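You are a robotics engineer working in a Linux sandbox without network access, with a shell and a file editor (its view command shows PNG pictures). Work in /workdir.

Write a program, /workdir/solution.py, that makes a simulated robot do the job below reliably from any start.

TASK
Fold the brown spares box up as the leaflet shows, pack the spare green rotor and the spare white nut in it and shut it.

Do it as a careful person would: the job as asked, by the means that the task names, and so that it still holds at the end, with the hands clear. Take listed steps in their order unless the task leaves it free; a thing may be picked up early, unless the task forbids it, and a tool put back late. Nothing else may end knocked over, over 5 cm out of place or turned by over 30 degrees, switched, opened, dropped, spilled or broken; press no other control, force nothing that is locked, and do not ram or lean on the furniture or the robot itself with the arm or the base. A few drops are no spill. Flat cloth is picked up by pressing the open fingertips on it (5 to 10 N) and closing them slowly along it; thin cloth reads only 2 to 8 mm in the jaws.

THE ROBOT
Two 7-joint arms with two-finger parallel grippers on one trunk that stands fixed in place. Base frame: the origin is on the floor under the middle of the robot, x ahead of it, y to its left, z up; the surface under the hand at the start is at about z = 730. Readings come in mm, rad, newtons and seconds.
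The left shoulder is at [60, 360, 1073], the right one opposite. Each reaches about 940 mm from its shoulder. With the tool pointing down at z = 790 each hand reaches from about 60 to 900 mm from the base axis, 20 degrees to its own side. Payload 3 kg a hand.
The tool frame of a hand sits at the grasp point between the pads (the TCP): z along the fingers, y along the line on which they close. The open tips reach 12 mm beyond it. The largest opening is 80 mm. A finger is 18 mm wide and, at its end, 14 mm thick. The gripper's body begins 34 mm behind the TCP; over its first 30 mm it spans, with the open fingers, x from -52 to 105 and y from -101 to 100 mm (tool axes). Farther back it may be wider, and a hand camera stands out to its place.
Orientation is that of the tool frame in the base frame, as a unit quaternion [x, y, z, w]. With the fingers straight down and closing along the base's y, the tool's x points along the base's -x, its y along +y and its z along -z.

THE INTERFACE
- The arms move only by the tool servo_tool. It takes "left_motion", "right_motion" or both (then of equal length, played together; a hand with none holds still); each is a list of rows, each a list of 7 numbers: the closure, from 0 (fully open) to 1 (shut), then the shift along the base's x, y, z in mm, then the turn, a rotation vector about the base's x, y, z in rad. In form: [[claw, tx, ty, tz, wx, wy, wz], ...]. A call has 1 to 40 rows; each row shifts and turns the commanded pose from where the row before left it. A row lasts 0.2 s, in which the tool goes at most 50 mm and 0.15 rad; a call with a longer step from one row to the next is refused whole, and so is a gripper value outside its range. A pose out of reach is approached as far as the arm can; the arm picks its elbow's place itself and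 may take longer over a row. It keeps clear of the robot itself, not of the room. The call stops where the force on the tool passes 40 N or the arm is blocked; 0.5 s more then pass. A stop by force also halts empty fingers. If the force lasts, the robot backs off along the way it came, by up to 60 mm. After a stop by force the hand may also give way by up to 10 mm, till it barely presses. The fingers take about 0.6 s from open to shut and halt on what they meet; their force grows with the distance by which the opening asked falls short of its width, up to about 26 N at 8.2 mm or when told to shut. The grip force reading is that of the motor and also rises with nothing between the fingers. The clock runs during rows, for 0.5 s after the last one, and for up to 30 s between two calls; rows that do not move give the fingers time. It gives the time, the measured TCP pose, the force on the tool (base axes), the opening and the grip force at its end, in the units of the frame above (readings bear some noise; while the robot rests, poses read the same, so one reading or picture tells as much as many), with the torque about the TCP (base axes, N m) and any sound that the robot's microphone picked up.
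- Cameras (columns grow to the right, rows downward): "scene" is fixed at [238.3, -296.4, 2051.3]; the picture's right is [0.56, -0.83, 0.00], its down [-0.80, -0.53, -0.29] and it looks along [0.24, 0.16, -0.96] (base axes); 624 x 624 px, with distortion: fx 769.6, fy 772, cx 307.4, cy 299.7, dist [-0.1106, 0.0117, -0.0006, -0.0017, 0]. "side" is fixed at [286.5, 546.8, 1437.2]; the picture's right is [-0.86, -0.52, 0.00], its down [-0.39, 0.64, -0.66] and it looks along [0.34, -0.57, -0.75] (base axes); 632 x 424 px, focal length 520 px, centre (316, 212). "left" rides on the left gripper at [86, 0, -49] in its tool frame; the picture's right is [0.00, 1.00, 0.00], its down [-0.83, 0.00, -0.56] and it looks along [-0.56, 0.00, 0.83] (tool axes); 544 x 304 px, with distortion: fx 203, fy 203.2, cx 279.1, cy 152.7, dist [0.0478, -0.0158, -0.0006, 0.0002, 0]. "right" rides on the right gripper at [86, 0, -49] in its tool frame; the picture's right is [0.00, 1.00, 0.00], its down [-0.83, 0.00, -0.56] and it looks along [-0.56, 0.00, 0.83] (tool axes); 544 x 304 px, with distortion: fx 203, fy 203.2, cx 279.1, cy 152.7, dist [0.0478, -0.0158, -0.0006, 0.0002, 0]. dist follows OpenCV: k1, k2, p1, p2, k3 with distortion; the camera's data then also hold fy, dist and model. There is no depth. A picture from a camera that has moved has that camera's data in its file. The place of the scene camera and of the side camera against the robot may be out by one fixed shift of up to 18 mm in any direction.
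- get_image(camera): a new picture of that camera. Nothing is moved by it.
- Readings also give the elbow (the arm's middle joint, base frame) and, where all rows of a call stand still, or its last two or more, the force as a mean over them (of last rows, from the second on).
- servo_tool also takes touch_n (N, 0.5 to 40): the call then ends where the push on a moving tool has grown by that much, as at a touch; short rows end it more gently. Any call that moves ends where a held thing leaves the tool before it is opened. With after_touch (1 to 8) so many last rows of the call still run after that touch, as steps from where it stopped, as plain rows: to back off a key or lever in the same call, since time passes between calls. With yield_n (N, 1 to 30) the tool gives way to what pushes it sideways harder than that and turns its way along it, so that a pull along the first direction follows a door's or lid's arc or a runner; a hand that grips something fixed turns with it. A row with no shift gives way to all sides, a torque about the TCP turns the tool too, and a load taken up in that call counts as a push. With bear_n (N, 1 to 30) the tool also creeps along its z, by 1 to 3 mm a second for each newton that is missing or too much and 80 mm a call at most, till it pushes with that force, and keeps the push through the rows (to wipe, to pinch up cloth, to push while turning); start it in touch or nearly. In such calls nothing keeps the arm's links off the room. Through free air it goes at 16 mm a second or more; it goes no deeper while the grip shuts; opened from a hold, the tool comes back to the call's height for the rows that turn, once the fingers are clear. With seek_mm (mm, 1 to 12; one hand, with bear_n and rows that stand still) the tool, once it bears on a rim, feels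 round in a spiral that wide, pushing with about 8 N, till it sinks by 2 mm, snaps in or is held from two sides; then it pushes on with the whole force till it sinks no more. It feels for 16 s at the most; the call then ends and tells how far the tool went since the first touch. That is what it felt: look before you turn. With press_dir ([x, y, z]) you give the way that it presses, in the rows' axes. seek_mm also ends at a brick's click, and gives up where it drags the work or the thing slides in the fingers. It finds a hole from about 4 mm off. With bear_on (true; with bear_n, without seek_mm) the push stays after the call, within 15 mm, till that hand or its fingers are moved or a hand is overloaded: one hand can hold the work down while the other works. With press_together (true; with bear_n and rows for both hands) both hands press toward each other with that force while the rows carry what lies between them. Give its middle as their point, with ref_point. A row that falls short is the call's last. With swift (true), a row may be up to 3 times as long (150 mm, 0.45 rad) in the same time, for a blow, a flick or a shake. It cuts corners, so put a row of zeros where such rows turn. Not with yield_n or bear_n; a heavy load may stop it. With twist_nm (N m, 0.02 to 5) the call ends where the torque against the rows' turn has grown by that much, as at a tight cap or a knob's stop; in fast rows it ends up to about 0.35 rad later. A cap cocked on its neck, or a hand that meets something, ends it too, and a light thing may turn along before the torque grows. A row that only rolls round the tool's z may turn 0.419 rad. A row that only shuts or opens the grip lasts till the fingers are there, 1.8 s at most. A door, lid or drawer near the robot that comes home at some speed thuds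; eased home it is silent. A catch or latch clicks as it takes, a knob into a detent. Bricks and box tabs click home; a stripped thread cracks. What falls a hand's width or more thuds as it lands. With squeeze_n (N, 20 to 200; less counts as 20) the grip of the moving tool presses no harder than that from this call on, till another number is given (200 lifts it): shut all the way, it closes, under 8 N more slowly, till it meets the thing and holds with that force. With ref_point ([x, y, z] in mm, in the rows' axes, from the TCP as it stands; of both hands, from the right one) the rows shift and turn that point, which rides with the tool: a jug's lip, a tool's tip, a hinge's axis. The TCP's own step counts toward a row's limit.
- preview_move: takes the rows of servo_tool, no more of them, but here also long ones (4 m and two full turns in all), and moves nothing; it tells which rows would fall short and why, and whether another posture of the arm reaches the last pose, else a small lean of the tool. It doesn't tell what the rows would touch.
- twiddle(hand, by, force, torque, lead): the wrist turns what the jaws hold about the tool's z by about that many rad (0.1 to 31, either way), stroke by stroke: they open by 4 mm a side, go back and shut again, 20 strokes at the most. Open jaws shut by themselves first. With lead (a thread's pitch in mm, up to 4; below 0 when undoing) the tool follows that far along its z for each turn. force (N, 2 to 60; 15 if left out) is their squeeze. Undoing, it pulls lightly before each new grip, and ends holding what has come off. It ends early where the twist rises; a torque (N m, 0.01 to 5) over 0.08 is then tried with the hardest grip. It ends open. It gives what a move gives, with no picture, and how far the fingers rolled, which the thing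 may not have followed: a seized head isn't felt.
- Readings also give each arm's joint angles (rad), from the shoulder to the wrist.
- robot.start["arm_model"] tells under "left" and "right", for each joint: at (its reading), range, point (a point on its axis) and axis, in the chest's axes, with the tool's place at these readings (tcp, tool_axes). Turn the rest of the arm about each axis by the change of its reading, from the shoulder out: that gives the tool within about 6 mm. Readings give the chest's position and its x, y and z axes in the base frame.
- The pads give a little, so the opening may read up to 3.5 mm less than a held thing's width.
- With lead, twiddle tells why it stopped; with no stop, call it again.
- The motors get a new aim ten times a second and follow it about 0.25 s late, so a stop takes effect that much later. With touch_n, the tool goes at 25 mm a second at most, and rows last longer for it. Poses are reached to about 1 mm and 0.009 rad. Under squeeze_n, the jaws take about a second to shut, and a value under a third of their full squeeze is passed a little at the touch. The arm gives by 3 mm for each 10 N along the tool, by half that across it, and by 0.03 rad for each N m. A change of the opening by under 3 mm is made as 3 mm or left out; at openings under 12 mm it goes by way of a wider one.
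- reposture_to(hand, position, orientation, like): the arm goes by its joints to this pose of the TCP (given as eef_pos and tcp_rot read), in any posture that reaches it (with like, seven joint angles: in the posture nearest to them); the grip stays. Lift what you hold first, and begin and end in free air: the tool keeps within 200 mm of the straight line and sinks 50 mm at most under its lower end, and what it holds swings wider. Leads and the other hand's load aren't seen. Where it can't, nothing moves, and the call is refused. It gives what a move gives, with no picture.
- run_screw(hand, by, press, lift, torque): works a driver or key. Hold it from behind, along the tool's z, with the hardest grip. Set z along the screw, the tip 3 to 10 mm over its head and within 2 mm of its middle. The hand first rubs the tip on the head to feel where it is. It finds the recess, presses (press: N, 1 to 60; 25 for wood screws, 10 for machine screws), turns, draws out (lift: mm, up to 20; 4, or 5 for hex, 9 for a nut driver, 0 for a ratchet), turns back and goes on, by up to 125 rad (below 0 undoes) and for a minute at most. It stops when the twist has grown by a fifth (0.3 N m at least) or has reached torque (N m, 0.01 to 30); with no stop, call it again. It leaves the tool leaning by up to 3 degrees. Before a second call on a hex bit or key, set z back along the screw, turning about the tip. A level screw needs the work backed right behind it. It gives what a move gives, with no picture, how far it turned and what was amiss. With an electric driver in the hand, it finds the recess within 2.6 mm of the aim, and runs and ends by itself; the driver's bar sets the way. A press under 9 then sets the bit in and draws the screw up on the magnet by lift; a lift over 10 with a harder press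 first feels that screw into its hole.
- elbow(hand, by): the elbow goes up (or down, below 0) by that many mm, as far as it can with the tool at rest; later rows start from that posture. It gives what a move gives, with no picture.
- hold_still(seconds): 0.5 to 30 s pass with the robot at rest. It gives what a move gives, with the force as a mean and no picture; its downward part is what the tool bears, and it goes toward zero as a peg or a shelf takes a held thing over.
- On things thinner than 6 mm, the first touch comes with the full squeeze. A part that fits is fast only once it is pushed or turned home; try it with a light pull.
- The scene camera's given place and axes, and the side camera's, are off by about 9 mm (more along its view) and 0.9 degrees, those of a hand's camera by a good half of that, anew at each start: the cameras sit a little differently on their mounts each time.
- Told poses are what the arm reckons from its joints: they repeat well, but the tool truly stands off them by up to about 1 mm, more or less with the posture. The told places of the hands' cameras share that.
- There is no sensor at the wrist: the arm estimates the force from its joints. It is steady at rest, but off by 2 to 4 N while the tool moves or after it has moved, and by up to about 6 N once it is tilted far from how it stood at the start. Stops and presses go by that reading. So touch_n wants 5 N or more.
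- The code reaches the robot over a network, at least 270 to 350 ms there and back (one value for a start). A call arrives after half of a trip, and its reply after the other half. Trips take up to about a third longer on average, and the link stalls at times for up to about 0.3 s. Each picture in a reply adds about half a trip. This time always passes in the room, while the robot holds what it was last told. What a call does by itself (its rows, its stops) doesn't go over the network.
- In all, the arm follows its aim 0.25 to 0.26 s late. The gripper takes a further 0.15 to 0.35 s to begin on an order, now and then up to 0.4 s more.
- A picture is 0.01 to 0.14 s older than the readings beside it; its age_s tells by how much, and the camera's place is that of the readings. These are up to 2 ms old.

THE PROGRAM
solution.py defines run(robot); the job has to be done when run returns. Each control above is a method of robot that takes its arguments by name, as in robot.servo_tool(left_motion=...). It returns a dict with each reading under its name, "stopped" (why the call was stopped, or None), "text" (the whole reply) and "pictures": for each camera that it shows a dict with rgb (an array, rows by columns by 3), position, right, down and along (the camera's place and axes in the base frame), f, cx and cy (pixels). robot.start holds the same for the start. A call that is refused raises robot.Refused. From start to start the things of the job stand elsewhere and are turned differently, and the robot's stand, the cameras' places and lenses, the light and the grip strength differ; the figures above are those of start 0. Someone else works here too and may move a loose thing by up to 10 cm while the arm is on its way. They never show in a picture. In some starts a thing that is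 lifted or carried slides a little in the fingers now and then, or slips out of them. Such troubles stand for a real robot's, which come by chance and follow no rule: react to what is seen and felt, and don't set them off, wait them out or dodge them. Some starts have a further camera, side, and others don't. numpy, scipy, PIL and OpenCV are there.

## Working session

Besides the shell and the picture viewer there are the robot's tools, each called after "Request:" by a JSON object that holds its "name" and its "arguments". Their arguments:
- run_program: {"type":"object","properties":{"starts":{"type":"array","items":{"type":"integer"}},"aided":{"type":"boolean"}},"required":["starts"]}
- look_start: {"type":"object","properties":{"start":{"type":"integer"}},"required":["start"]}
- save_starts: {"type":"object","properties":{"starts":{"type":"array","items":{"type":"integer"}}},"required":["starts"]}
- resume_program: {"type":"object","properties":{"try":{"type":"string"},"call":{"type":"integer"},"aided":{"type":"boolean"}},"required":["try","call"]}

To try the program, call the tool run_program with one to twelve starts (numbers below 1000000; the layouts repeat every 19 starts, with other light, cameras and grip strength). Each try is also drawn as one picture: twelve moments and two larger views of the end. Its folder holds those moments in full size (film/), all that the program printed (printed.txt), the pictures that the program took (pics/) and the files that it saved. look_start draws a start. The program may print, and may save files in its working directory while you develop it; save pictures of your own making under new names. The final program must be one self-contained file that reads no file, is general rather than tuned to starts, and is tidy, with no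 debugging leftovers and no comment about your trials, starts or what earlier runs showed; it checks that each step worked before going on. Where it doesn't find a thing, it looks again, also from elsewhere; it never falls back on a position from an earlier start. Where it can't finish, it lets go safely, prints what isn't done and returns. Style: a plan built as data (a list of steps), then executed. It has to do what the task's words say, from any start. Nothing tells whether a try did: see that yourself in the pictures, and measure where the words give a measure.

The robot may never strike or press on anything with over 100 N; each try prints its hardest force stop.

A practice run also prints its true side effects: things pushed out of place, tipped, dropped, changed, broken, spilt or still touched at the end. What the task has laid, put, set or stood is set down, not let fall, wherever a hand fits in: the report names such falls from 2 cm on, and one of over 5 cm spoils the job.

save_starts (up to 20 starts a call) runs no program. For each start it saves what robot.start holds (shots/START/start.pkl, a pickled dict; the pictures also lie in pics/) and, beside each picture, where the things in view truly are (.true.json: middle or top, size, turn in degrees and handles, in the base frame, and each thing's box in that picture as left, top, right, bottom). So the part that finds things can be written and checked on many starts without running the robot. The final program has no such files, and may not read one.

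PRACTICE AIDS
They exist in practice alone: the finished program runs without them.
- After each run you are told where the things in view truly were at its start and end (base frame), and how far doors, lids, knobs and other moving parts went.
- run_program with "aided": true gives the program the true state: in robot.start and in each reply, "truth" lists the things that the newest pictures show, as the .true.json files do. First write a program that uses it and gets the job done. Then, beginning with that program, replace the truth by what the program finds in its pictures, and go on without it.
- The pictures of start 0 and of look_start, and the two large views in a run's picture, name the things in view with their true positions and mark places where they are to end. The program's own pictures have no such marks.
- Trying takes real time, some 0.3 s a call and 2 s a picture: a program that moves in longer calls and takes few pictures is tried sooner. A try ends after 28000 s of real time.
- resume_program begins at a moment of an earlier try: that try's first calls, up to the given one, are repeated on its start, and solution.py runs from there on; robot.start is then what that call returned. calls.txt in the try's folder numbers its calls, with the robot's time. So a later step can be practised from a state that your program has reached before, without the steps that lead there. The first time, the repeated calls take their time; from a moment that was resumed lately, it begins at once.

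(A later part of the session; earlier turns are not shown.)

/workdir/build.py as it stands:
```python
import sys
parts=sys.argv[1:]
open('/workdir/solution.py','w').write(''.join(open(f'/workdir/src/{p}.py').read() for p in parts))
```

View /workdir/my/leafs.png

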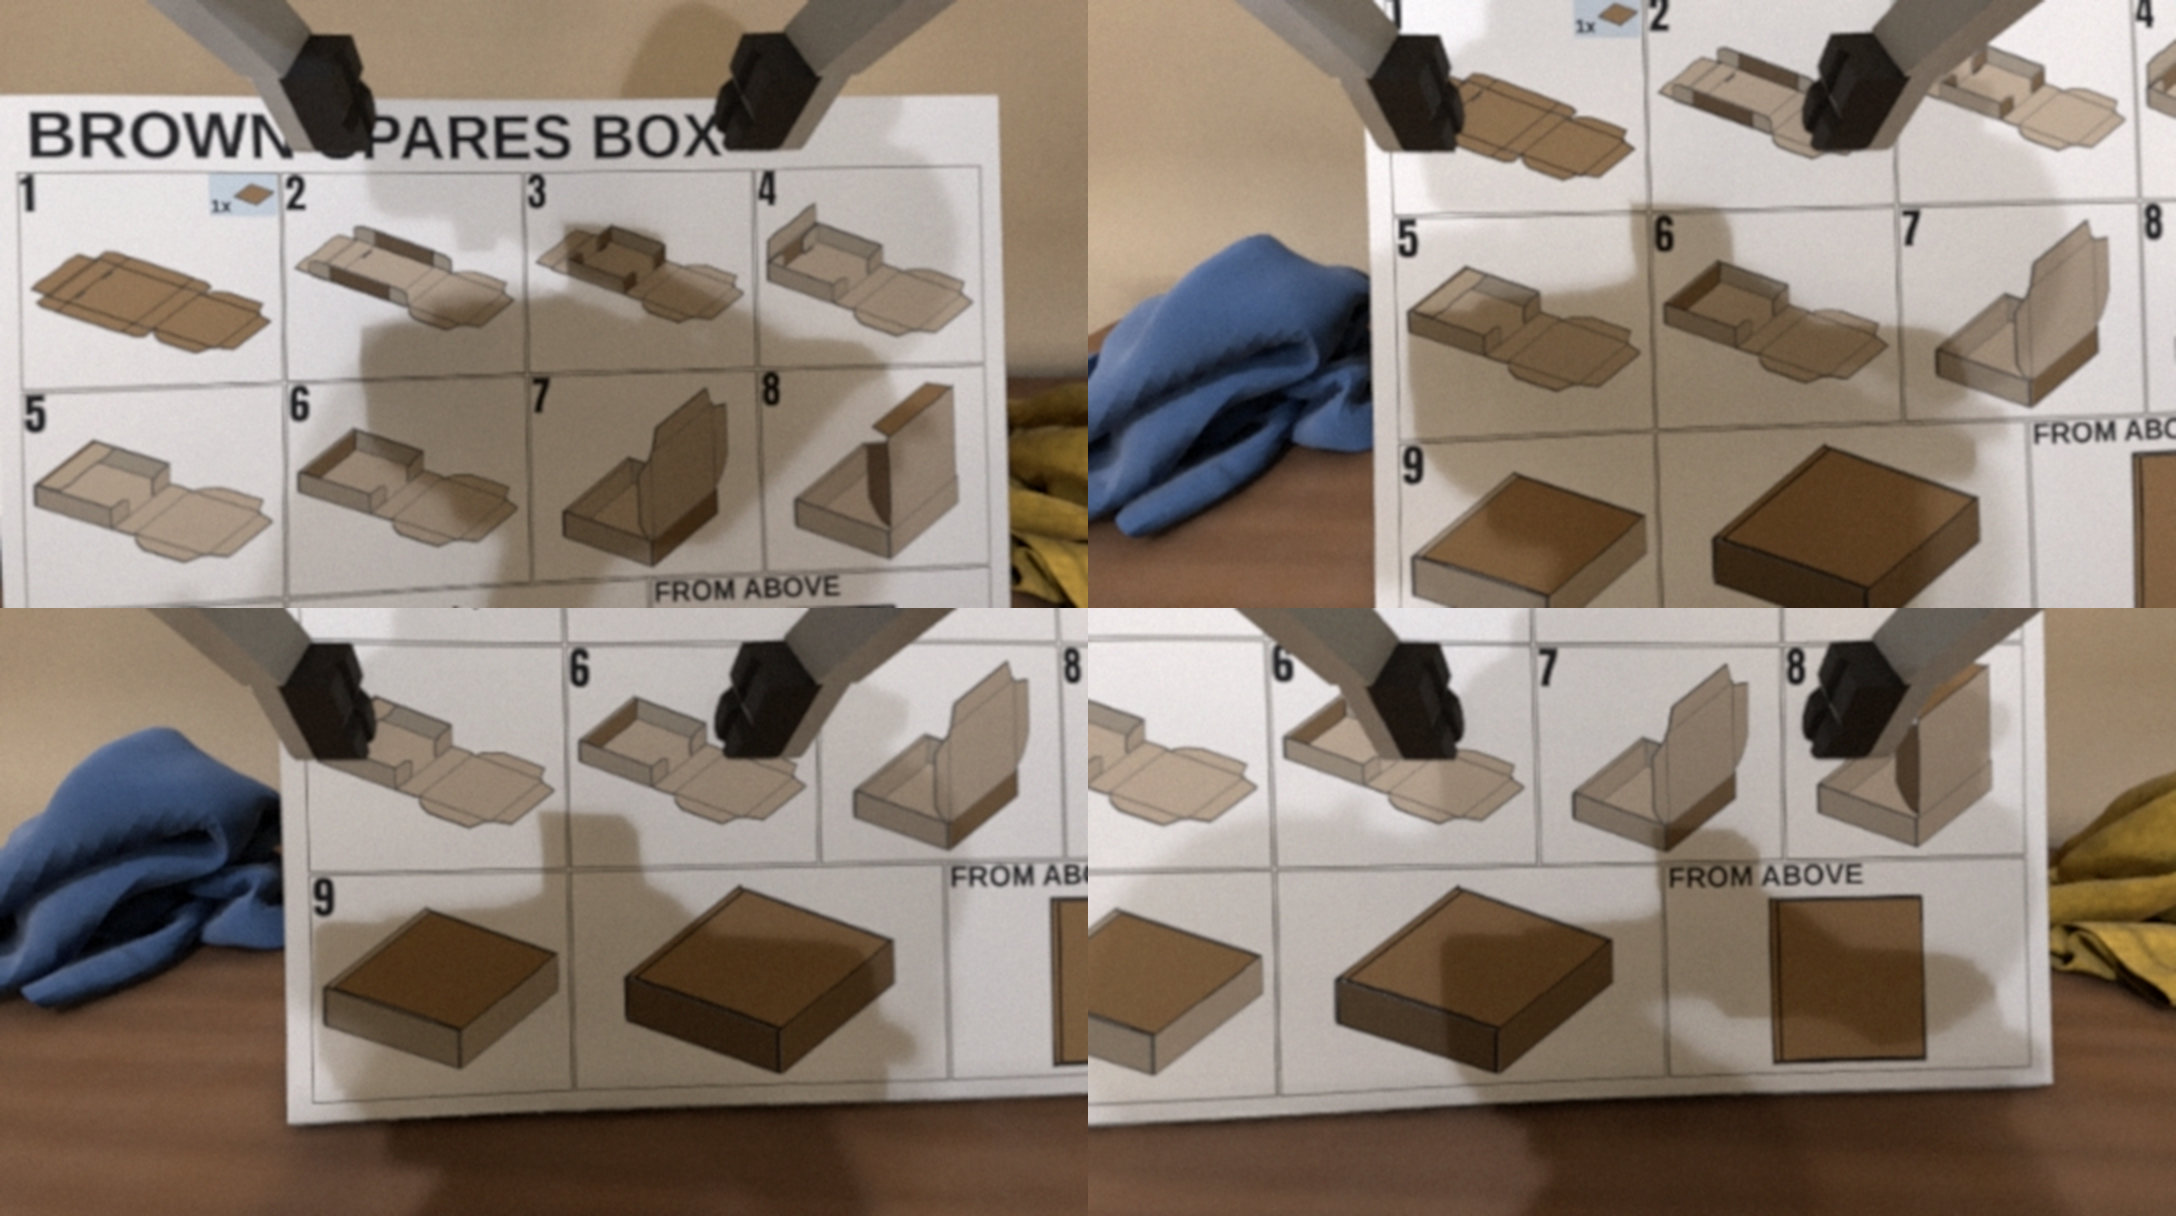

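```bash
cd /workdir; cp -r src my/src_5; python3 build.py a_head b_arms c_vision d_steps e_plan; awk 'length>120{print FILENAME": "FNR": "length}' src/[a-e]_*.py | wc -l; wc -l solution.py; grep -n "open(\|import" solution.py; python3 -m pyflakes solution.py 2>&1 | head
```

```text
28
1193 solution.py
10:import re
11:from collections import namedtuple
12:from contextlib import suppress
13:from functools import partial
15:import cv2
16:import numpy as np
17:from scipy.optimize import least_squares
18:from scipy.spatial.transform import Rotation
python3.13: No module named pyflakes
```

Request:
{"name": "run_program", "arguments": {"starts": [57,58,59,60]}}

```text
start 57: the program ran to its end; ended at 659 s after 294 calls; force stops 0; side effects: none; picture: runs/124_start57/film.png
truly, at the start (base frame, mm): brown spares box middle [541.0, -29.0, 731.0], turned -7.0 degrees; spare green rotor middle [562.0, -396.0, 746.0], turned -139.0 degrees; brown spares box inside top [541.0, -27.0, 733.0], turned -7.0 degrees; spare white nut middle [550.0, -301.0, 743.0], turned -169.0 degrees; brown spares box right side middle [661.0, -43.0, 731.0], turned to 0.0 degrees (shut 90.0, open 0.0); brown spares box right back ear middle [674.0, 69.0, 731.0], turned to 0.0 degrees (shut 90.0, open 0.0); brown spares box back wall middle [554.0, 83.0, 731.0], turned to -0.0 degrees (shut 90.0, open 0.0); brown spares box right front ear middle [647.0, -157.0, 731.0], turned to -0.0 degrees (shut 90.0, open 0.0); brown spares box front wall middle [528.0, -142.0, 731.0], turned to -0.0 degrees (shut 90.0, open 0.0); spares box leaflet middle [903.0, -4.0, 863.0], turned -87.0 degrees; brown spares box right lid wing middle [677.0, 181.0, 731.0], turned to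 0.0 degrees (shut 90.0, open 0.0); brown spares box wall top middle [525.0, -169.0, 731.0], turned to -0.0 degrees (shut 90.0, open 0.0); brown spares box lid middle [567.0, 191.0, 731.0], turned to 0.0 degrees (shut 90.0, open 0.0); brown spares box left side middle [421.0, -15.0, 731.0], turned to 0.0 degrees (shut 90.0, open 0.0); brown spares box inner wall middle [521.0, -196.0, 731.0], turned to 0.0 degrees (shut 90.0, open 0.0); brown spares box left back ear middle [435.0, 97.0, 731.0], turned to 0.0 degrees (shut 90.0, open 0.0)
truly, at the end (base frame, mm): brown spares box middle [533.0, 17.0, 731.0], turned -2.0 degrees; spare green rotor middle [505.0, 13.0, 745.0], turned -90.0 degrees; brown spares box inside top [533.0, 18.0, 733.0], turned -2.0 degrees; spare white nut middle [591.0, 18.0, 742.0], turned -152.0 degrees; brown spares box wall top middle [530.0, -69.0, 780.0], turned to 89.7 degrees (shut 90.0, open 0.0); brown spares box front wall middle [530.0, -73.0, 756.0], turned to 89.4 degrees (shut 90.0, open 0.0); brown spares box inner wall middle [530.0, -66.0, 756.0], turned to 89.5 degrees (shut 90.0, open 0.0); brown spares box lid flap middle [530.0, -62.0, 754.0], turned to 86.8 degrees (shut 90.0, open 0.0); brown spares box right front ear middle [598.0, -72.0, 756.0], turned to 89.6 degrees (shut 90.0, open 0.0); brown spares box left front ear middle [463.0, -67.0, 756.0], turned to 89.6 degrees (shut 90.0, open 0.0); brown spares box lid middle [533.0, 22.0, 777.0], turned to 93.2 degrees (shut 90.0, open 0.0); brown spares box right lid wing middle [625.0, 17.0, 758.0], turned to 90.7 degrees (shut 90.0, open 0.0); brown spares box right side middle [630.0, 13.0, 756.0], turned to 89.5 degrees (shut 90.0, open 0.0); brown spares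 box left lid wing middle [441.0, 23.0, 758.0], turned to 90.8 degrees (shut 90.0, open 0.0); brown spares box left side middle [436.0, 20.0, 756.0], turned to 89.5 degrees (shut 90.0, open 0.0); brown spares box back wall middle [536.0, 106.0, 756.0], turned to 88.8 degrees (shut 90.0, open 0.0)
truly, parts that move: brown spares box right side turns from 90 (shut) to 0 (open) degrees: 0 at the start, 0 to 160.8 on the way, 89.5 at the end; brown spares box right back ear turns from 90 (shut) to 0 (open) degrees: 0 at the start, -77.6 to 167.2 on the way, 89.5 at the end; brown spares box back wall turns from 90 (shut) to 0 (open) degrees: -0 at the start, -0.2 to 90.5 on the way, 88.8 at the end; brown spares box right front ear turns from 90 (shut) to 0 (open) degrees: -0 at the start, -77.6 to 167.2 on the way, 89.6 at the end; brown spares box front wall turns from 90 (shut) to 0 (open) degrees: -0 at the start, -0 to 91.5 on the way, 89.4 at the end; brown spares box right lid wing turns from 90 (shut) to 0 (open) degrees: 0 at the start, 0 to 172 on the way, 90.7 at the end; brown spares box wall top turns from 90 (shut) to 0 (open) degrees: -0 at the start, -0.8 to 89.7 on the way, 89.7 at the end; brown spares box lid turns from 90 (shut) to 0 (open) degrees: 0 at the start, -0.7 to 93.2 on the way, 93.2 at the end
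The box is folded, packed and shut.

start 58: the program ran to its end; ended at 727 s after 311 calls; force stops 1, the hardest at 40 N; side effects: none; picture: runs/124_start58/film.png
truly, at the start (base frame, mm): brown spares box middle [505.0, -36.0, 731.0], turned -20.0 degrees; spare green rotor middle [533.0, -379.0, 746.0], turned 158.0 degrees; brown spares box inside top [505.0, -35.0, 733.0], turned -20.0 degrees; spare white nut middle [612.0, -324.0, 743.0], turned 128.0 degrees; brown spares box back wall middle [542.0, 70.0, 731.0], turned to -0.0 degrees (shut 90.0, open 0.0); brown spares box left back ear middle [429.0, 110.0, 731.0], turned to 0.0 degrees (shut 90.0, open 0.0); brown spares box left side middle [391.0, 4.0, 731.0], turned to 0.0 degrees (shut 90.0, open 0.0); grey tray middle [563.0, -363.0, 735.0], turned 128.0 degrees; brown spares box lid middle [579.0, 172.0, 731.0], turned to 0.0 degrees (shut 90.0, open 0.0); brown spares box left lid wing middle [475.0, 212.0, 731.0], turned to 0.0 degrees (shut 90.0, open 0.0); brown spares box right back ear middle [656.0, 30.0, 731.0], turned to 0.0 degrees (shut 90.0, open 0.0); brown spares box right side middle [618.0, -77.0, 731.0], turned to 0.0 degrees (shut 90.0, open 0.0); brown spares box front wall middle [467.0, -143.0, 731.0], turned to -0.0 degrees (shut 90.0, open 0.0); brown spares box right lid wing middle [684.0, 138.0, 731.0], turned to 0.0 degrees (shut 90.0, open 0.0); brown spares box left front ear middle [352.0, -104.0, 731.0], turned to -0.0 degrees (shut 90.0, open 0.0); brown spares box right front ear middle [580.0, -185.0, 731.0], turned to -0.0 degrees (shut 90.0, open 0.0)
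truly, at the end (base frame, mm): brown spares box middle [530.0, -5.0, 731.0], turned -3.0 degrees; spare green rotor middle [497.0, -3.0, 745.0], turned -156.0 degrees; brown spares box inside top [530.0, -3.0, 733.0], turned -3.0 degrees; spare white nut middle [587.0, -5.0, 742.0], turned 152.0 degrees; brown spares box wall top middle [525.0, -91.0, 780.0], turned to 90.4 degrees (shut 90.0, open 0.0); brown spares box front wall middle [525.0, -94.0, 756.0], turned to 89.4 degrees (shut 90.0, open 0.0); brown spares box inner wall middle [525.0, -87.0, 756.0], turned to 88.7 degrees (shut 90.0, open 0.0); brown spares box lid flap middle [525.0, -83.0, 753.0], turned to 85.4 degrees (shut 90.0, open 0.0); brown spares box right front ear middle [592.0, -95.0, 756.0], turned to 89.6 degrees (shut 90.0, open 0.0); brown spares box left front ear middle [458.0, -87.0, 755.0], turned to 89.6 degrees (shut 90.0, open 0.0); brown spares box lid middle [530.0, 2.0, 776.0], turned to 94.3 degrees (shut 90.0, open 0.0); brown spares box right lid wing middle [621.0, -6.0, 757.0], turned to 90.8 degrees (shut 90.0, open 0.0); brown spares box right side middle [626.0, -10.0, 756.0], turned to 90.0 degrees (shut 90.0, open 0.0); brown spares box left lid wing middle [438.0, 4.0, 757.0], turned to 90.9 degrees (shut 90.0, open 0.0); brown spares box left side middle [433.0, 0.0, 756.0], turned to 90.1 degrees (shut 90.0, open 0.0); brown spares box back wall middle [535.0, 85.0, 756.0], turned to 87.9 degrees (shut 90.0, open 0.0)
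truly, parts that move: brown spares box back wall turns from 90 (shut) to 0 (open) degrees: -0 at the start, -0.2 to 90.5 on the way, 87.9 at the end; brown spares box left back ear turns from 90 (shut) to 0 (open) degrees: 0 at the start, -78.9 to 166.9 on the way, 89.5 at the end; brown spares box left side turns from 90 (shut) to 0 (open) degrees: 0 at the start, 0 to 161.4 on the way, 90.1 at the end; brown spares box lid turns from 90 (shut) to 0 (open) degrees: 0 at the start, -0.7 to 94.3 on the way, 94.3 at the end; brown spares box left lid wing turns from 90 (shut) to 0 (open) degrees: 0 at the start, 0 to 172 on the way, 90.9 at the end; brown spares box right back ear turns from 90 (shut) to 0 (open) degrees: 0 at the start, -77.3 to 169.7 on the way, 89.5 at the end; brown spares box right side turns from 90 (shut) to 0 (open) degrees: 0 at the start, 0 to 160.7 on the way, 90 at the end; brown spares box front wall turns from 90 (shut) to 0 (open) degrees: -0 at the start, -0 to 91.4 on the way, 89.4 at the end
While trying to roll the front wall over the ears: stopped in row 2 (right hand): the force on the tool passed its limit at 40 N (the readings are from after the stop); the commanded pose is now the measured one
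The box is folded, packed and shut.

start 59: the program ran to its end; ended at 705 s after 301 calls; force stops 0; side effects: none; picture: runs/124_start59/film.png
truly, at the start (base frame, mm): brown spares box middle [535.0, -1.0, 731.0], turned 5.0 degrees; spare green rotor middle [594.0, -281.0, 746.0], turned -38.0 degrees; brown spares box inside top [534.0, 1.0, 733.0], turned 5.0 degrees; spare white nut middle [504.0, -312.0, 743.0], turned -68.0 degrees; brown spares box back wall middle [525.0, 112.0, 731.0], turned to -0.0 degrees (shut 90.0, open 0.0); grey tray middle [561.0, -289.0, 735.0], turned -68.0 degrees; brown spares box lid middle [516.0, 220.0, 731.0], turned to 0.0 degrees (shut 90.0, open 0.0); brown spares box left back ear middle [405.0, 102.0, 731.0], turned to 0.0 degrees (shut 90.0, open 0.0); brown spares box right back ear middle [645.0, 122.0, 731.0], turned to 0.0 degrees (shut 90.0, open 0.0); brown spares box inner wall middle [549.0, -168.0, 731.0], turned to -0.0 degrees (shut 90.0, open 0.0); brown spares box left side middle [414.0, -11.0, 731.0], turned to 0.0 degrees (shut 90.0, open 0.0); brown spares box right side middle [655.0, 9.0, 731.0], turned to 0.0 degrees (shut 90.0, open 0.0); brown spares box left lid wing middle [406.0, 214.0, 731.0], turned to 0.0 degrees (shut 90.0, open 0.0); brown spares box right lid wing middle [626.0, 232.0, 731.0], turned to 0.0 degrees (shut 90.0, open 0.0); brown spares box wall top middle [546.0, -141.0, 731.0], turned to -0.0 degrees (shut 90.0, open 0.0); brown spares box front wall middle [544.0, -114.0, 731.0], turned to -0.0 degrees (shut 90.0, open 0.0)
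truly, at the end (base frame, mm): brown spares box middle [531.0, 3.0, 731.0], turned -2.0 degrees; spare green rotor middle [512.0, 4.0, 745.0], turned -29.0 degrees; brown spares box inside top [531.0, 5.0, 733.0], turned -2.0 degrees; spare white nut middle [588.0, 7.0, 742.0], turned -45.0 degrees; brown spares box wall top middle [528.0, -83.0, 780.0], turned to 88.6 degrees (shut 90.0, open 0.0); brown spares box front wall middle [528.0, -86.0, 756.0], turned to 89.4 degrees (shut 90.0, open 0.0); brown spares box inner wall middle [528.0, -79.0, 756.0], turned to 90.5 degrees (shut 90.0, open 0.0); brown spares box lid flap middle [528.0, -75.0, 753.0], turned to 86.0 degrees (shut 90.0, open 0.0); brown spares box right front ear middle [595.0, -85.0, 756.0], turned to 89.6 degrees (shut 90.0, open 0.0); brown spares box left front ear middle [461.0, -80.0, 756.0], turned to 89.6 degrees (shut 90.0, open 0.0); brown spares box lid middle [531.0, 10.0, 776.0], turned to 93.9 degrees (shut 90.0, open 0.0); brown spares box right lid wing middle [623.0, 4.0, 757.0], turned to 91.1 degrees (shut 90.0, open 0.0); brown spares box right side middle [628.0, 0.0, 756.0], turned to 90.0 degrees (shut 90.0, open 0.0); brown spares box left lid wing middle [440.0, 11.0, 757.0], turned to 91.0 degrees (shut 90.0, open 0.0); brown spares box left side middle [435.0, 7.0, 756.0], turned to 90.0 degrees (shut 90.0, open 0.0); grey tray middle [561.0, -289.0, 735.0], turned -68.0 degrees
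truly, parts that move: brown spares box back wall turns from 90 (shut) to 0 (open) degrees: -0 at the start, -0.4 to 90.5 on the way, 88.3 at the end; brown spares box lid turns from 90 (shut) to 0 (open) degrees: 0 at the start, 0 to 93.9 on the way, 93.9 at the end; brown spares box left back ear turns from 90 (shut) to 0 (open) degrees: 0 at the start, -78.9 to 169.8 on the way, 89.5 at the end; brown spares box right back ear turns from 90 (shut) to 0 (open) degrees: 0 at the start, -77.6 to 168.7 on the way, 89.5 at the end; brown spares box inner wall turns from 90 (shut) to 0 (open) degrees: -0 at the start, -1 to 100.5 on the way, 90.5 at the end; brown spares box left side turns from 90 (shut) to 0 (open) degrees: 0 at the start, 0 to 161.6 on the way, 90 at the end; brown spares box right side turns from 90 (shut) to 0 (open) degrees: 0 at the start, 0 to 160.8 on the way, 90 at the end; brown spares box left lid wing turns from 90 (shut) to 0 (open) degrees: 0 at the start, 0 to 172 on the way, 91 at the end
The box is folded, packed and shut.

start 60: the program ran to its end; ended at 678 s after 292 calls; force stops 0; side effects: none; picture: runs/124_start60/film.png
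truly, at the start (base frame, mm): brown spares box middle [588.0, -5.0, 731.0], turned 2.0 degrees; spare green rotor middle [538.0, -287.0, 746.0], turned 46.0 degrees; brown spares box inside top [588.0, -3.0, 733.0], turned 2.0 degrees; spare white nut middle [558.0, -381.0, 743.0], turned 16.0 degrees; brown spares box back wall middle [584.0, 109.0, 731.0], turned to -0.0 degrees (shut 90.0, open 0.0); brown spares box lid middle [579.0, 217.0, 731.0], turned to 0.0 degrees (shut 90.0, open 0.0); brown spares box right back ear middle [704.0, 113.0, 731.0], turned to 0.0 degrees (shut 90.0, open 0.0); brown spares box left back ear middle [463.0, 103.0, 731.0], turned to 0.0 degrees (shut 90.0, open 0.0); brown spares box right lid wing middle [690.0, 224.0, 731.0], turned to 0.0 degrees (shut 90.0, open 0.0); brown spares box left lid wing middle [469.0, 215.0, 731.0], turned to 0.0 degrees (shut 90.0, open 0.0); grey tray middle [541.0, -321.0, 735.0], turned 16.0 degrees; brown spares box right side middle [709.0, 0.0, 731.0], turned to 0.0 degrees (shut 90.0, open 0.0); brown spares box left side middle [467.0, -9.0, 731.0], turned to 0.0 degrees (shut 90.0, open 0.0); brown spares box lid flap middle [575.0, 320.0, 731.0], turned to 0.0 degrees (shut 90.0, open 0.0); brown spares box front wall middle [592.0, -118.0, 731.0], turned to -0.0 degrees (shut 90.0, open 0.0); brown spares box left front ear middle [472.0, -124.0, 731.0], turned to -0.0 degrees (shut 90.0, open 0.0)
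truly, at the end (base frame, mm): brown spares box middle [562.0, 13.0, 731.0], turned -2.0 degrees; spare green rotor middle [539.0, 19.0, 745.0], turned 59.0 degrees; brown spares box inside top [562.0, 15.0, 733.0], turned -2.0 degrees; brown spares box wall top middle [559.0, -73.0, 780.0], turned to 89.8 degrees (shut 90.0, open 0.0); brown spares box lid flap middle [559.0, -64.0, 759.0], turned to 86.8 degrees (shut 90.0, open 0.0); brown spares box front wall middle [559.0, -76.0, 756.0], turned to 89.4 degrees (shut 90.0, open 0.0); brown spares box inner wall middle [559.0, -69.0, 756.0], turned to 89.4 degrees (shut 90.0, open 0.0); brown spares box right front ear middle [626.0, -75.0, 756.0], turned to 89.6 degrees (shut 90.0, open 0.0); brown spares box left front ear middle [492.0, -70.0, 756.0], turned to 89.6 degrees (shut 90.0, open 0.0); brown spares box lid middle [562.0, 21.0, 779.0], turned to 92.8 degrees (shut 90.0, open 0.0); brown spares box right lid wing middle [654.0, 14.0, 761.0], turned to 90.7 degrees (shut 90.0, open 0.0); brown spares box right side middle [658.0, 10.0, 756.0], turned to 89.9 degrees (shut 90.0, open 0.0); brown spares box left lid wing middle [470.0, 21.0, 761.0], turned to 90.8 degrees (shut 90.0, open 0.0); brown spares box left side middle [466.0, 17.0, 756.0], turned to 90.0 degrees (shut 90.0, open 0.0); brown spares box back wall middle [565.0, 104.0, 756.0], turned to 87.4 degrees (shut 90.0, open 0.0); brown spares box right back ear middle [634.0, 97.0, 755.0], turned to 89.4 degrees (shut 90.0, open 0.0)
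truly, parts that move: brown spares box back wall turns from 90 (shut) to 0 (open) degrees: -0 at the start, -0.2 to 90.5 on the way, 87.4 at the end; brown spares box lid turns from 90 (shut) to 0 (open) degrees: 0 at the start, 0 to 92.8 on the way, 92.8 at the end; brown spares box right back ear turns from 90 (shut) to 0 (open) degrees: 0 at the start, -77.4 to 168.7 on the way, 89.4 at the end; brown spares box left back ear turns from 90 (shut) to 0 (open) degrees: 0 at the start, -78.9 to 168.9 on the way, 89.4 at the end; brown spares box right lid wing turns from 90 (shut) to 0 (open) degrees: 0 at the start, 0 to 172 on the way, 90.7 at the end; brown spares box left lid wing turns from 90 (shut) to 0 (open) degrees: 0 at the start, 0 to 172 on the way, 90.8 at the end; brown spares box right side turns from 90 (shut) to 0 (open) degrees: 0 at the start, 0 to 160.7 on the way, 89.9 at the end; brown spares box left side turns from 90 (shut) to 0 (open) degrees: 0 at the start, 0 to 161.5 on the way, 90 at the end
The box is folded, packed and shut.
```

```bash
cd /workdir; cat dry.py; sed -n 1,200p card.py | head -70; grep -n "^def \|^class \|    def " kin.py
```

```text
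"""kinematic dry run of the steps: arm gap, hand gap, elbows, reach, hand-card clearance"""
import numpy; numpy.set_printoptions(precision=0,suppress=True,linewidth=200)
import sys,pickle,numpy as np,traceback
sys.path.insert(0,'/workdir')
import kin,card
src=''.join(open(f'/workdir/src/{p}.py').read() for p in ('a_head','b_arms','c_vision','d_steps','e_plan','dev'))
exec(compile(src,'sol','exec'))
import os
SPLAY=float(os.environ.get('SP',SPLAY))
st=pickle.load(open('/workdir/shots/0/start.pkl','rb'))
def swivel(A,q,p,R,d):
    pc,Rc,P,Ax=A.fk(q); J=A.jac(pc,P,Ax); J[3:]*=300; n=np.linalg.svd(J)[2][-1]
    if (A.fk(q+1e-3*n)[2][3]-P[3])[1]*d<0: n=-n
    return A.ik(p,R,q+0.06*n,n=2)[0]
import os
EL={'left':float(os.environ.get('EL',520)),'right':float(os.environ.get('ER',-400))}
class Fake:
    def posture(s):
        for h in HANDS:
            for i in range(80):
                e=EL[h]-s.A[h].fk(s.q[h])[2][3][1]
                if abs(e)<8: break
                s.q[h]=swivel(s.A[h],s.q[h],s.p[h],s.R[h].as_matrix(),np.sign(e))
    def __init__(s):
        s.start=st; s.A=Dev.arms; s.q={h:np.array(st[h+'_joint angles']) for h in HANDS}
        s.p={h:np.array(st[h+'_eef_pos'],float) for h in HANDS}; s.R={h:Rotation.from_quat(st[h+'_tcp_rot']) for h in HANDS}; s.w={h:80. for h in HANDS}; s.t=0; s.reset()
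    def reset(s): s.worst={'gap':(999,''),'hand':(999,''),'reach':(0,''),'elbowR':(0,''),'elbowL':(0,''),'lim':(9,''),'sink':(0,'')}
    def read(s):
        r={'t':s.t,'stopped':None,'text':''}
        for h in HANDS:
            r.update({h+'_eef_pos':s.p[h].copy(),h+'_tcp_rot':s.R[h].as_quat(),h+'_gripper_width':s.w[h],h+'_force':[0,0,0],h+'_finger_force':20,h+'_joint angles':s.q[h],h+'_elbow':s.A[h].fk(s.q[h])[2][3]})
        return r
    Refused=KeyError
    def upd(s,key,v,low,note):
        if (v<s.worst[key][0]) if low else (v>s.worst[key][0]): s.worst[key]=(v,note)
    def reposture_to(s,hand,position,orientation,like):
        where='fly'+hand[0]+'<'+[f for f in traceback.extract_stack()[:-1] if f.name not in('fly','hover','reach','<listcomp>')][-1].name
        h=hand; q0=s.q[h]; p0=s.p[h]; p1=np.array(position); q1=np.array(like); s.t+=2.5
        s.upd('reach',np.linalg.norm(s.A[h].fk(q1)[0]-p1),False,where)
        for k in np.linspace(0,1,9):
            s.q[h]=q0+(q1-q0)*k; p,R,P,_=s.A[h].fk(s.q[h]); s.p[h]=p; s.R[h]=Rotation.from_matrix(R)
            g,nm=kin.arm_gap(s.A,s.q); s.upd('gap',g,True,where+':'+nm); s.upd('elbow'+h[0].upper(),abs(P[3][1]),False,where)
            s.upd('sink',min(p0[2],p1[2])-p[2],False,where)
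            if np.linalg.norm(s.p['left']-s.p['right'])<260: s.upd('hand',kin.hand_gap(*[(s.p[h],s.R[h].as_matrix(),s.w[h]) for h in HANDS]),True,where)
        if '-f' in sys.argv: print('   ',where.ljust(16),p1,np.degrees(q1),P[3])
        s.p[h]=p1; s.R[h]=Rotation.from_quat(orientation)
        return s.read()
    def elbow(s,**k): return s.read()
    def servo_tool(s,**k):
        f=[f for f in traceback.extract_stack()[:-1] if f.name not in('go','go_both','play','servo','<listcomp>')][-1]; where=f.name
        hs=[h for h in HANDS if h+'_motion' in k]; n=len(k[hs[0]+'_motion']); s.t+=0.2*n+0.9
        def upd(key,v,low,note=''):
            if (v<s.worst[key][0]) if low else (v>s.worst[key][0]): s.worst[key]=(v,where+note)
        for i in range(n):
            for h in hs:
                row=k[h+'_motion'][i]; s.p[h]=s.p[h]+row[1:4]; s.R[h]=Rotation.from_rotvec(row[4:])*s.R[h]; s.w[h]=80*(1-row[0])
                s.q[h],e=s.A[h].ik(s.p[h],s.R[h].as_matrix(),s.q[h],n=8); upd('reach',e,False,h[0])
                room=np.minimum(s.q[h]-s.A[h].lim[:,0],s.A[h].lim[:,1]-s.q[h]); upd('lim',room.min()*57,True,f'{h[0]}{room.argmin()+1}')
                upd('elbow'+h[0].upper(),abs(s.A[h].fk(s.q[h])[2][3][1]),False)
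            if i%2==0 or i==n-1:
                g,nm=kin.arm_gap(s.A,s.q)
                for h in hs:
                    for j in range(12):
                        if g>8: break
                        q2={**s.q,h:swivel(s.A[h],s.q[h],s.p[h],s.R[h].as_matrix(),OUTWARD[h])}; g2,n2=kin.arm_gap(s.A,q2)
                        if g2<=g: break
                        s.q,g,nm=q2,g2,n2
                upd('gap',g,True,':'+nm)
                if np.linalg.norm(s.p['left']-s.p['right'])<260: upd('hand',kin.hand_gap(*[(s.p[h],s.R[h].as_matrix(),s.w[h]) for h in HANDS]),True)
        return s.read()
def pin(self,hand,point,rotation,opening=80.,at=(0,0),force=25,brace=0,**k):
    self.reach(hand,tip(point,rotation,opening,at),tuck=k.get("tuck",0))
Job.pin=pin; Job.press=lambda *a:True; Arms.holds=lambda s,h:s.aim[h].opening<1 and "lift_off" not in [f.name for f in traceback.extract_stack()]
IT=[float(a) for a in os.environ.get('IT','560,-395').split(',')]
Arms.holds=lambda s,h:traceback.extract_stack()[-2].name in("slide","lock_front_wall")
Arms.touch=lambda s,h,d:True
Arms.picture=lambda s,c:None
Eyes.view=lambda *a:None
def spot(view,likeness,middle,reach): return np.array([IT[0],IT[1]+(60 if likeness is nut_likeness else 0),middle[2]])
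_open=Arms.opening
Arms.opening=lambda s,h:30 if s.reading[h+'_gripper_width']<1 and traceback.extract_stack()[-2].name=='pack' else _open(s,h)
def dry(x,y,yaw=0,only=None):
    rob=Fake(); job=Job(rob); Dev.job=job; job.box=Box(x,y,yaw); print('--- box',x,y)
    for k,step in enumerate([Step('survey',lambda j:[j.pictures_from(p,(0,0)) for p in SURVEY]),PLAN[0],Step('slide',lambda j:slide(j,Box(500,20,0,j.box.angles)))]+PLAN[1:]):
        name=step.name
        if only and k and not any(o in name for o in only):
            job.box=job.box.folded({n:f.usual for n,f in step.folds.items()}); continue
        t=rob.t
        step.action(job); job.stand_back(); job.box=job.box.folded({n:f.usual for n,f in step.folds.items()})
        w=rob.worst; o=''
        for k,lim,low in (('gap',float(os.environ.get('G',45)),1),('hand',12,1),('reach',2,0),('elbowR',410,0),('elbowL',640,0),('lim',5,1),('sink',20,0)):
            if (w[k][0]<lim if low else w[k][0]>lim): o+=f' {k} {w[k][0]:.0f} ({w[k][1]})'
        if o or '-v' in sys.argv: print(f'{name[:24]:24s} {rob.t-t:3.0f}s',o)
        if '-q' in sys.argv: print('     ',*[str(np.degrees(rob.q[h]).round())+str(rob.A[h].fk(rob.q[h])[2][3].round()) for h in HANDS])
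        rob.reset()
    print('total',int(rob.t))
if __name__=='__main__':
    only=[a for a in sys.argv[1:] if not a[0].isdigit() and a[0]!='-']
    for a in [a for a in sys.argv[1:] if a[0].isdigit()] or ['420,100','490,20','580,-20']: dry(*map(float,a.split(',')),only=only)
import numpy as np
from kin import rodr
ZH=1.5
def mir(P): return [(-u,v) for u,v in P]
_side=[(96.5,-86),(145,-86),(145,86),(96.5,86)]
_fe=[(99.5,-86),(99.5,-146.5),(132,-146.5),(143,-127),(143,-86)]
_be=[(99.5,86),(143,86),(143,141.5),(99.5,141.5)]
_wing=[(92,143),(108,151),(124,168),(133,188),(133,283),(92,298)]
# name: parent, hinge point, outward direction, outline
PANELS={'base':(None,(0,0),(1,0),[(-96.5,-89),(96.5,-89),(96.5,89),(-96.5,89)]),
 'RS':('base',(96.5,0),(1,0),_side),'LS':('base',(-96.5,0),(-1,0),mir(_side)),
 'RF':('RS',(120,-86),(0,-1),_fe),'LF':('LS',(-120,-86),(0,-1),mir(_fe)),
 'RB':('RS',(120,86),(0,1),_be),'LB':('LS',(-120,86),(0,1),mir(_be)),
 'FW':('base',(0,-89),(0,-1),[(-97.5,-89),(-97.5,-137),(97.5,-137),(97.5,-89)]),
 'WT':('FW',(0,-137),(0,-1),[(-96,-137),(-96,-144),(96,-144),(96,-137)]),
 'IW':('WT',(0,-144),(0,-1),[(-94,-144),(-94,-191),(94,-191),(94,-144)]),
 'BW':('base',(0,89),(0,1),[(-97,89),(97,89),(97,137),(-97,137)]),
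 'LID':('BW',(0,137),(0,1),[(-92,137),(92,137),(92,305.6),(-92,305.6)]),
 'RW':('LID',(92,220),(1,0),_wing),'LW':('LID',(-92,220),(-1,0),mir(_wing)),
 'FL':('LID',(0,305.6),(0,1),[(-88,305.6),(88,305.6),(76,346),(-76,346)])}
def frames(ang):
    T={}
    for n,(par,H,o,_) in PANELS.items():
        if par is None: T[n]=(np.eye(3),np.zeros(3)); continue
        R0,t0=T[par]; H=np.array([*H,ZH]); R=rodr(np.array([o[1],-o[0],0.]),np.radians(ang.get(n,0)))
        T[n]=(R0@R,t0+R0@(H-R@H))
    return T
def _fill(P,d=5):
    import cv2
    P=np.array(P,float); out=[]
    for a,b in zip(P,np.roll(P,-1,0)): out+=list(np.linspace(a,b,int(np.linalg.norm(b-a)/2.5)+2))
    lo,hi=P.min(0),P.max(0)
    out+=[(u,v) for u in np.arange(lo[0],hi[0],d) for v in np.arange(lo[1],hi[1],d) if cv2.pointPolygonTest(P.astype('f4'),(u,v),False)>0]
    return np.c_[np.array(out),np.full(len(out),ZH)]
PTS={n:_fill(p[3]) for n,p in PANELS.items()}
def cloud(ang):
    T=frames(ang); return {n:PTS[n]@T[n][0].T+T[n][1] for n in PANELS}
def clearance(ang,p,R,w,lim=3):
    from kin import hand_boxes,sdf
    B=hand_boxes(w); names=['tip','tip','fing','fing','body','body','cube','cam','wrist']; out={}
    for n,P in cloud(ang).items():
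        Q=(P-p)@R; Q=Q[np.abs(Q).max(1)<170]
        if not len(Q): continue
        for b,k in zip(B,names):
            if k=='tip' and n=='base': continue
            d=sdf(Q,[b]).min()-1.5
            if d<lim: out[k+'-'+n]=min(d,out.get(k+'-'+n,9))
    return out
3:def rodr(a,t):
6:class Arm:
7:    def __init__(s,start,h):
12:    def fk(s,q):
18:    def jac(s,p,P,A): return np.r_[np.cross(A,p-P).T,A.T]
19:    def ik(s,p,R,q,n=60,qpref=None):
37:def hand_boxes(w=0.):
46:def box_pts(lo,hi,d=12):
51:def hand_pts(w):
55:def sdf(P,boxes):
60:def hand_gap(a,b):
65:def segd(a,b,c,d):
70:def capsules(arm,q,h):
72:    def meet(i,j):
78:def seg2(a,b,c,d):
80:def arm_gap(arms,qs):
```

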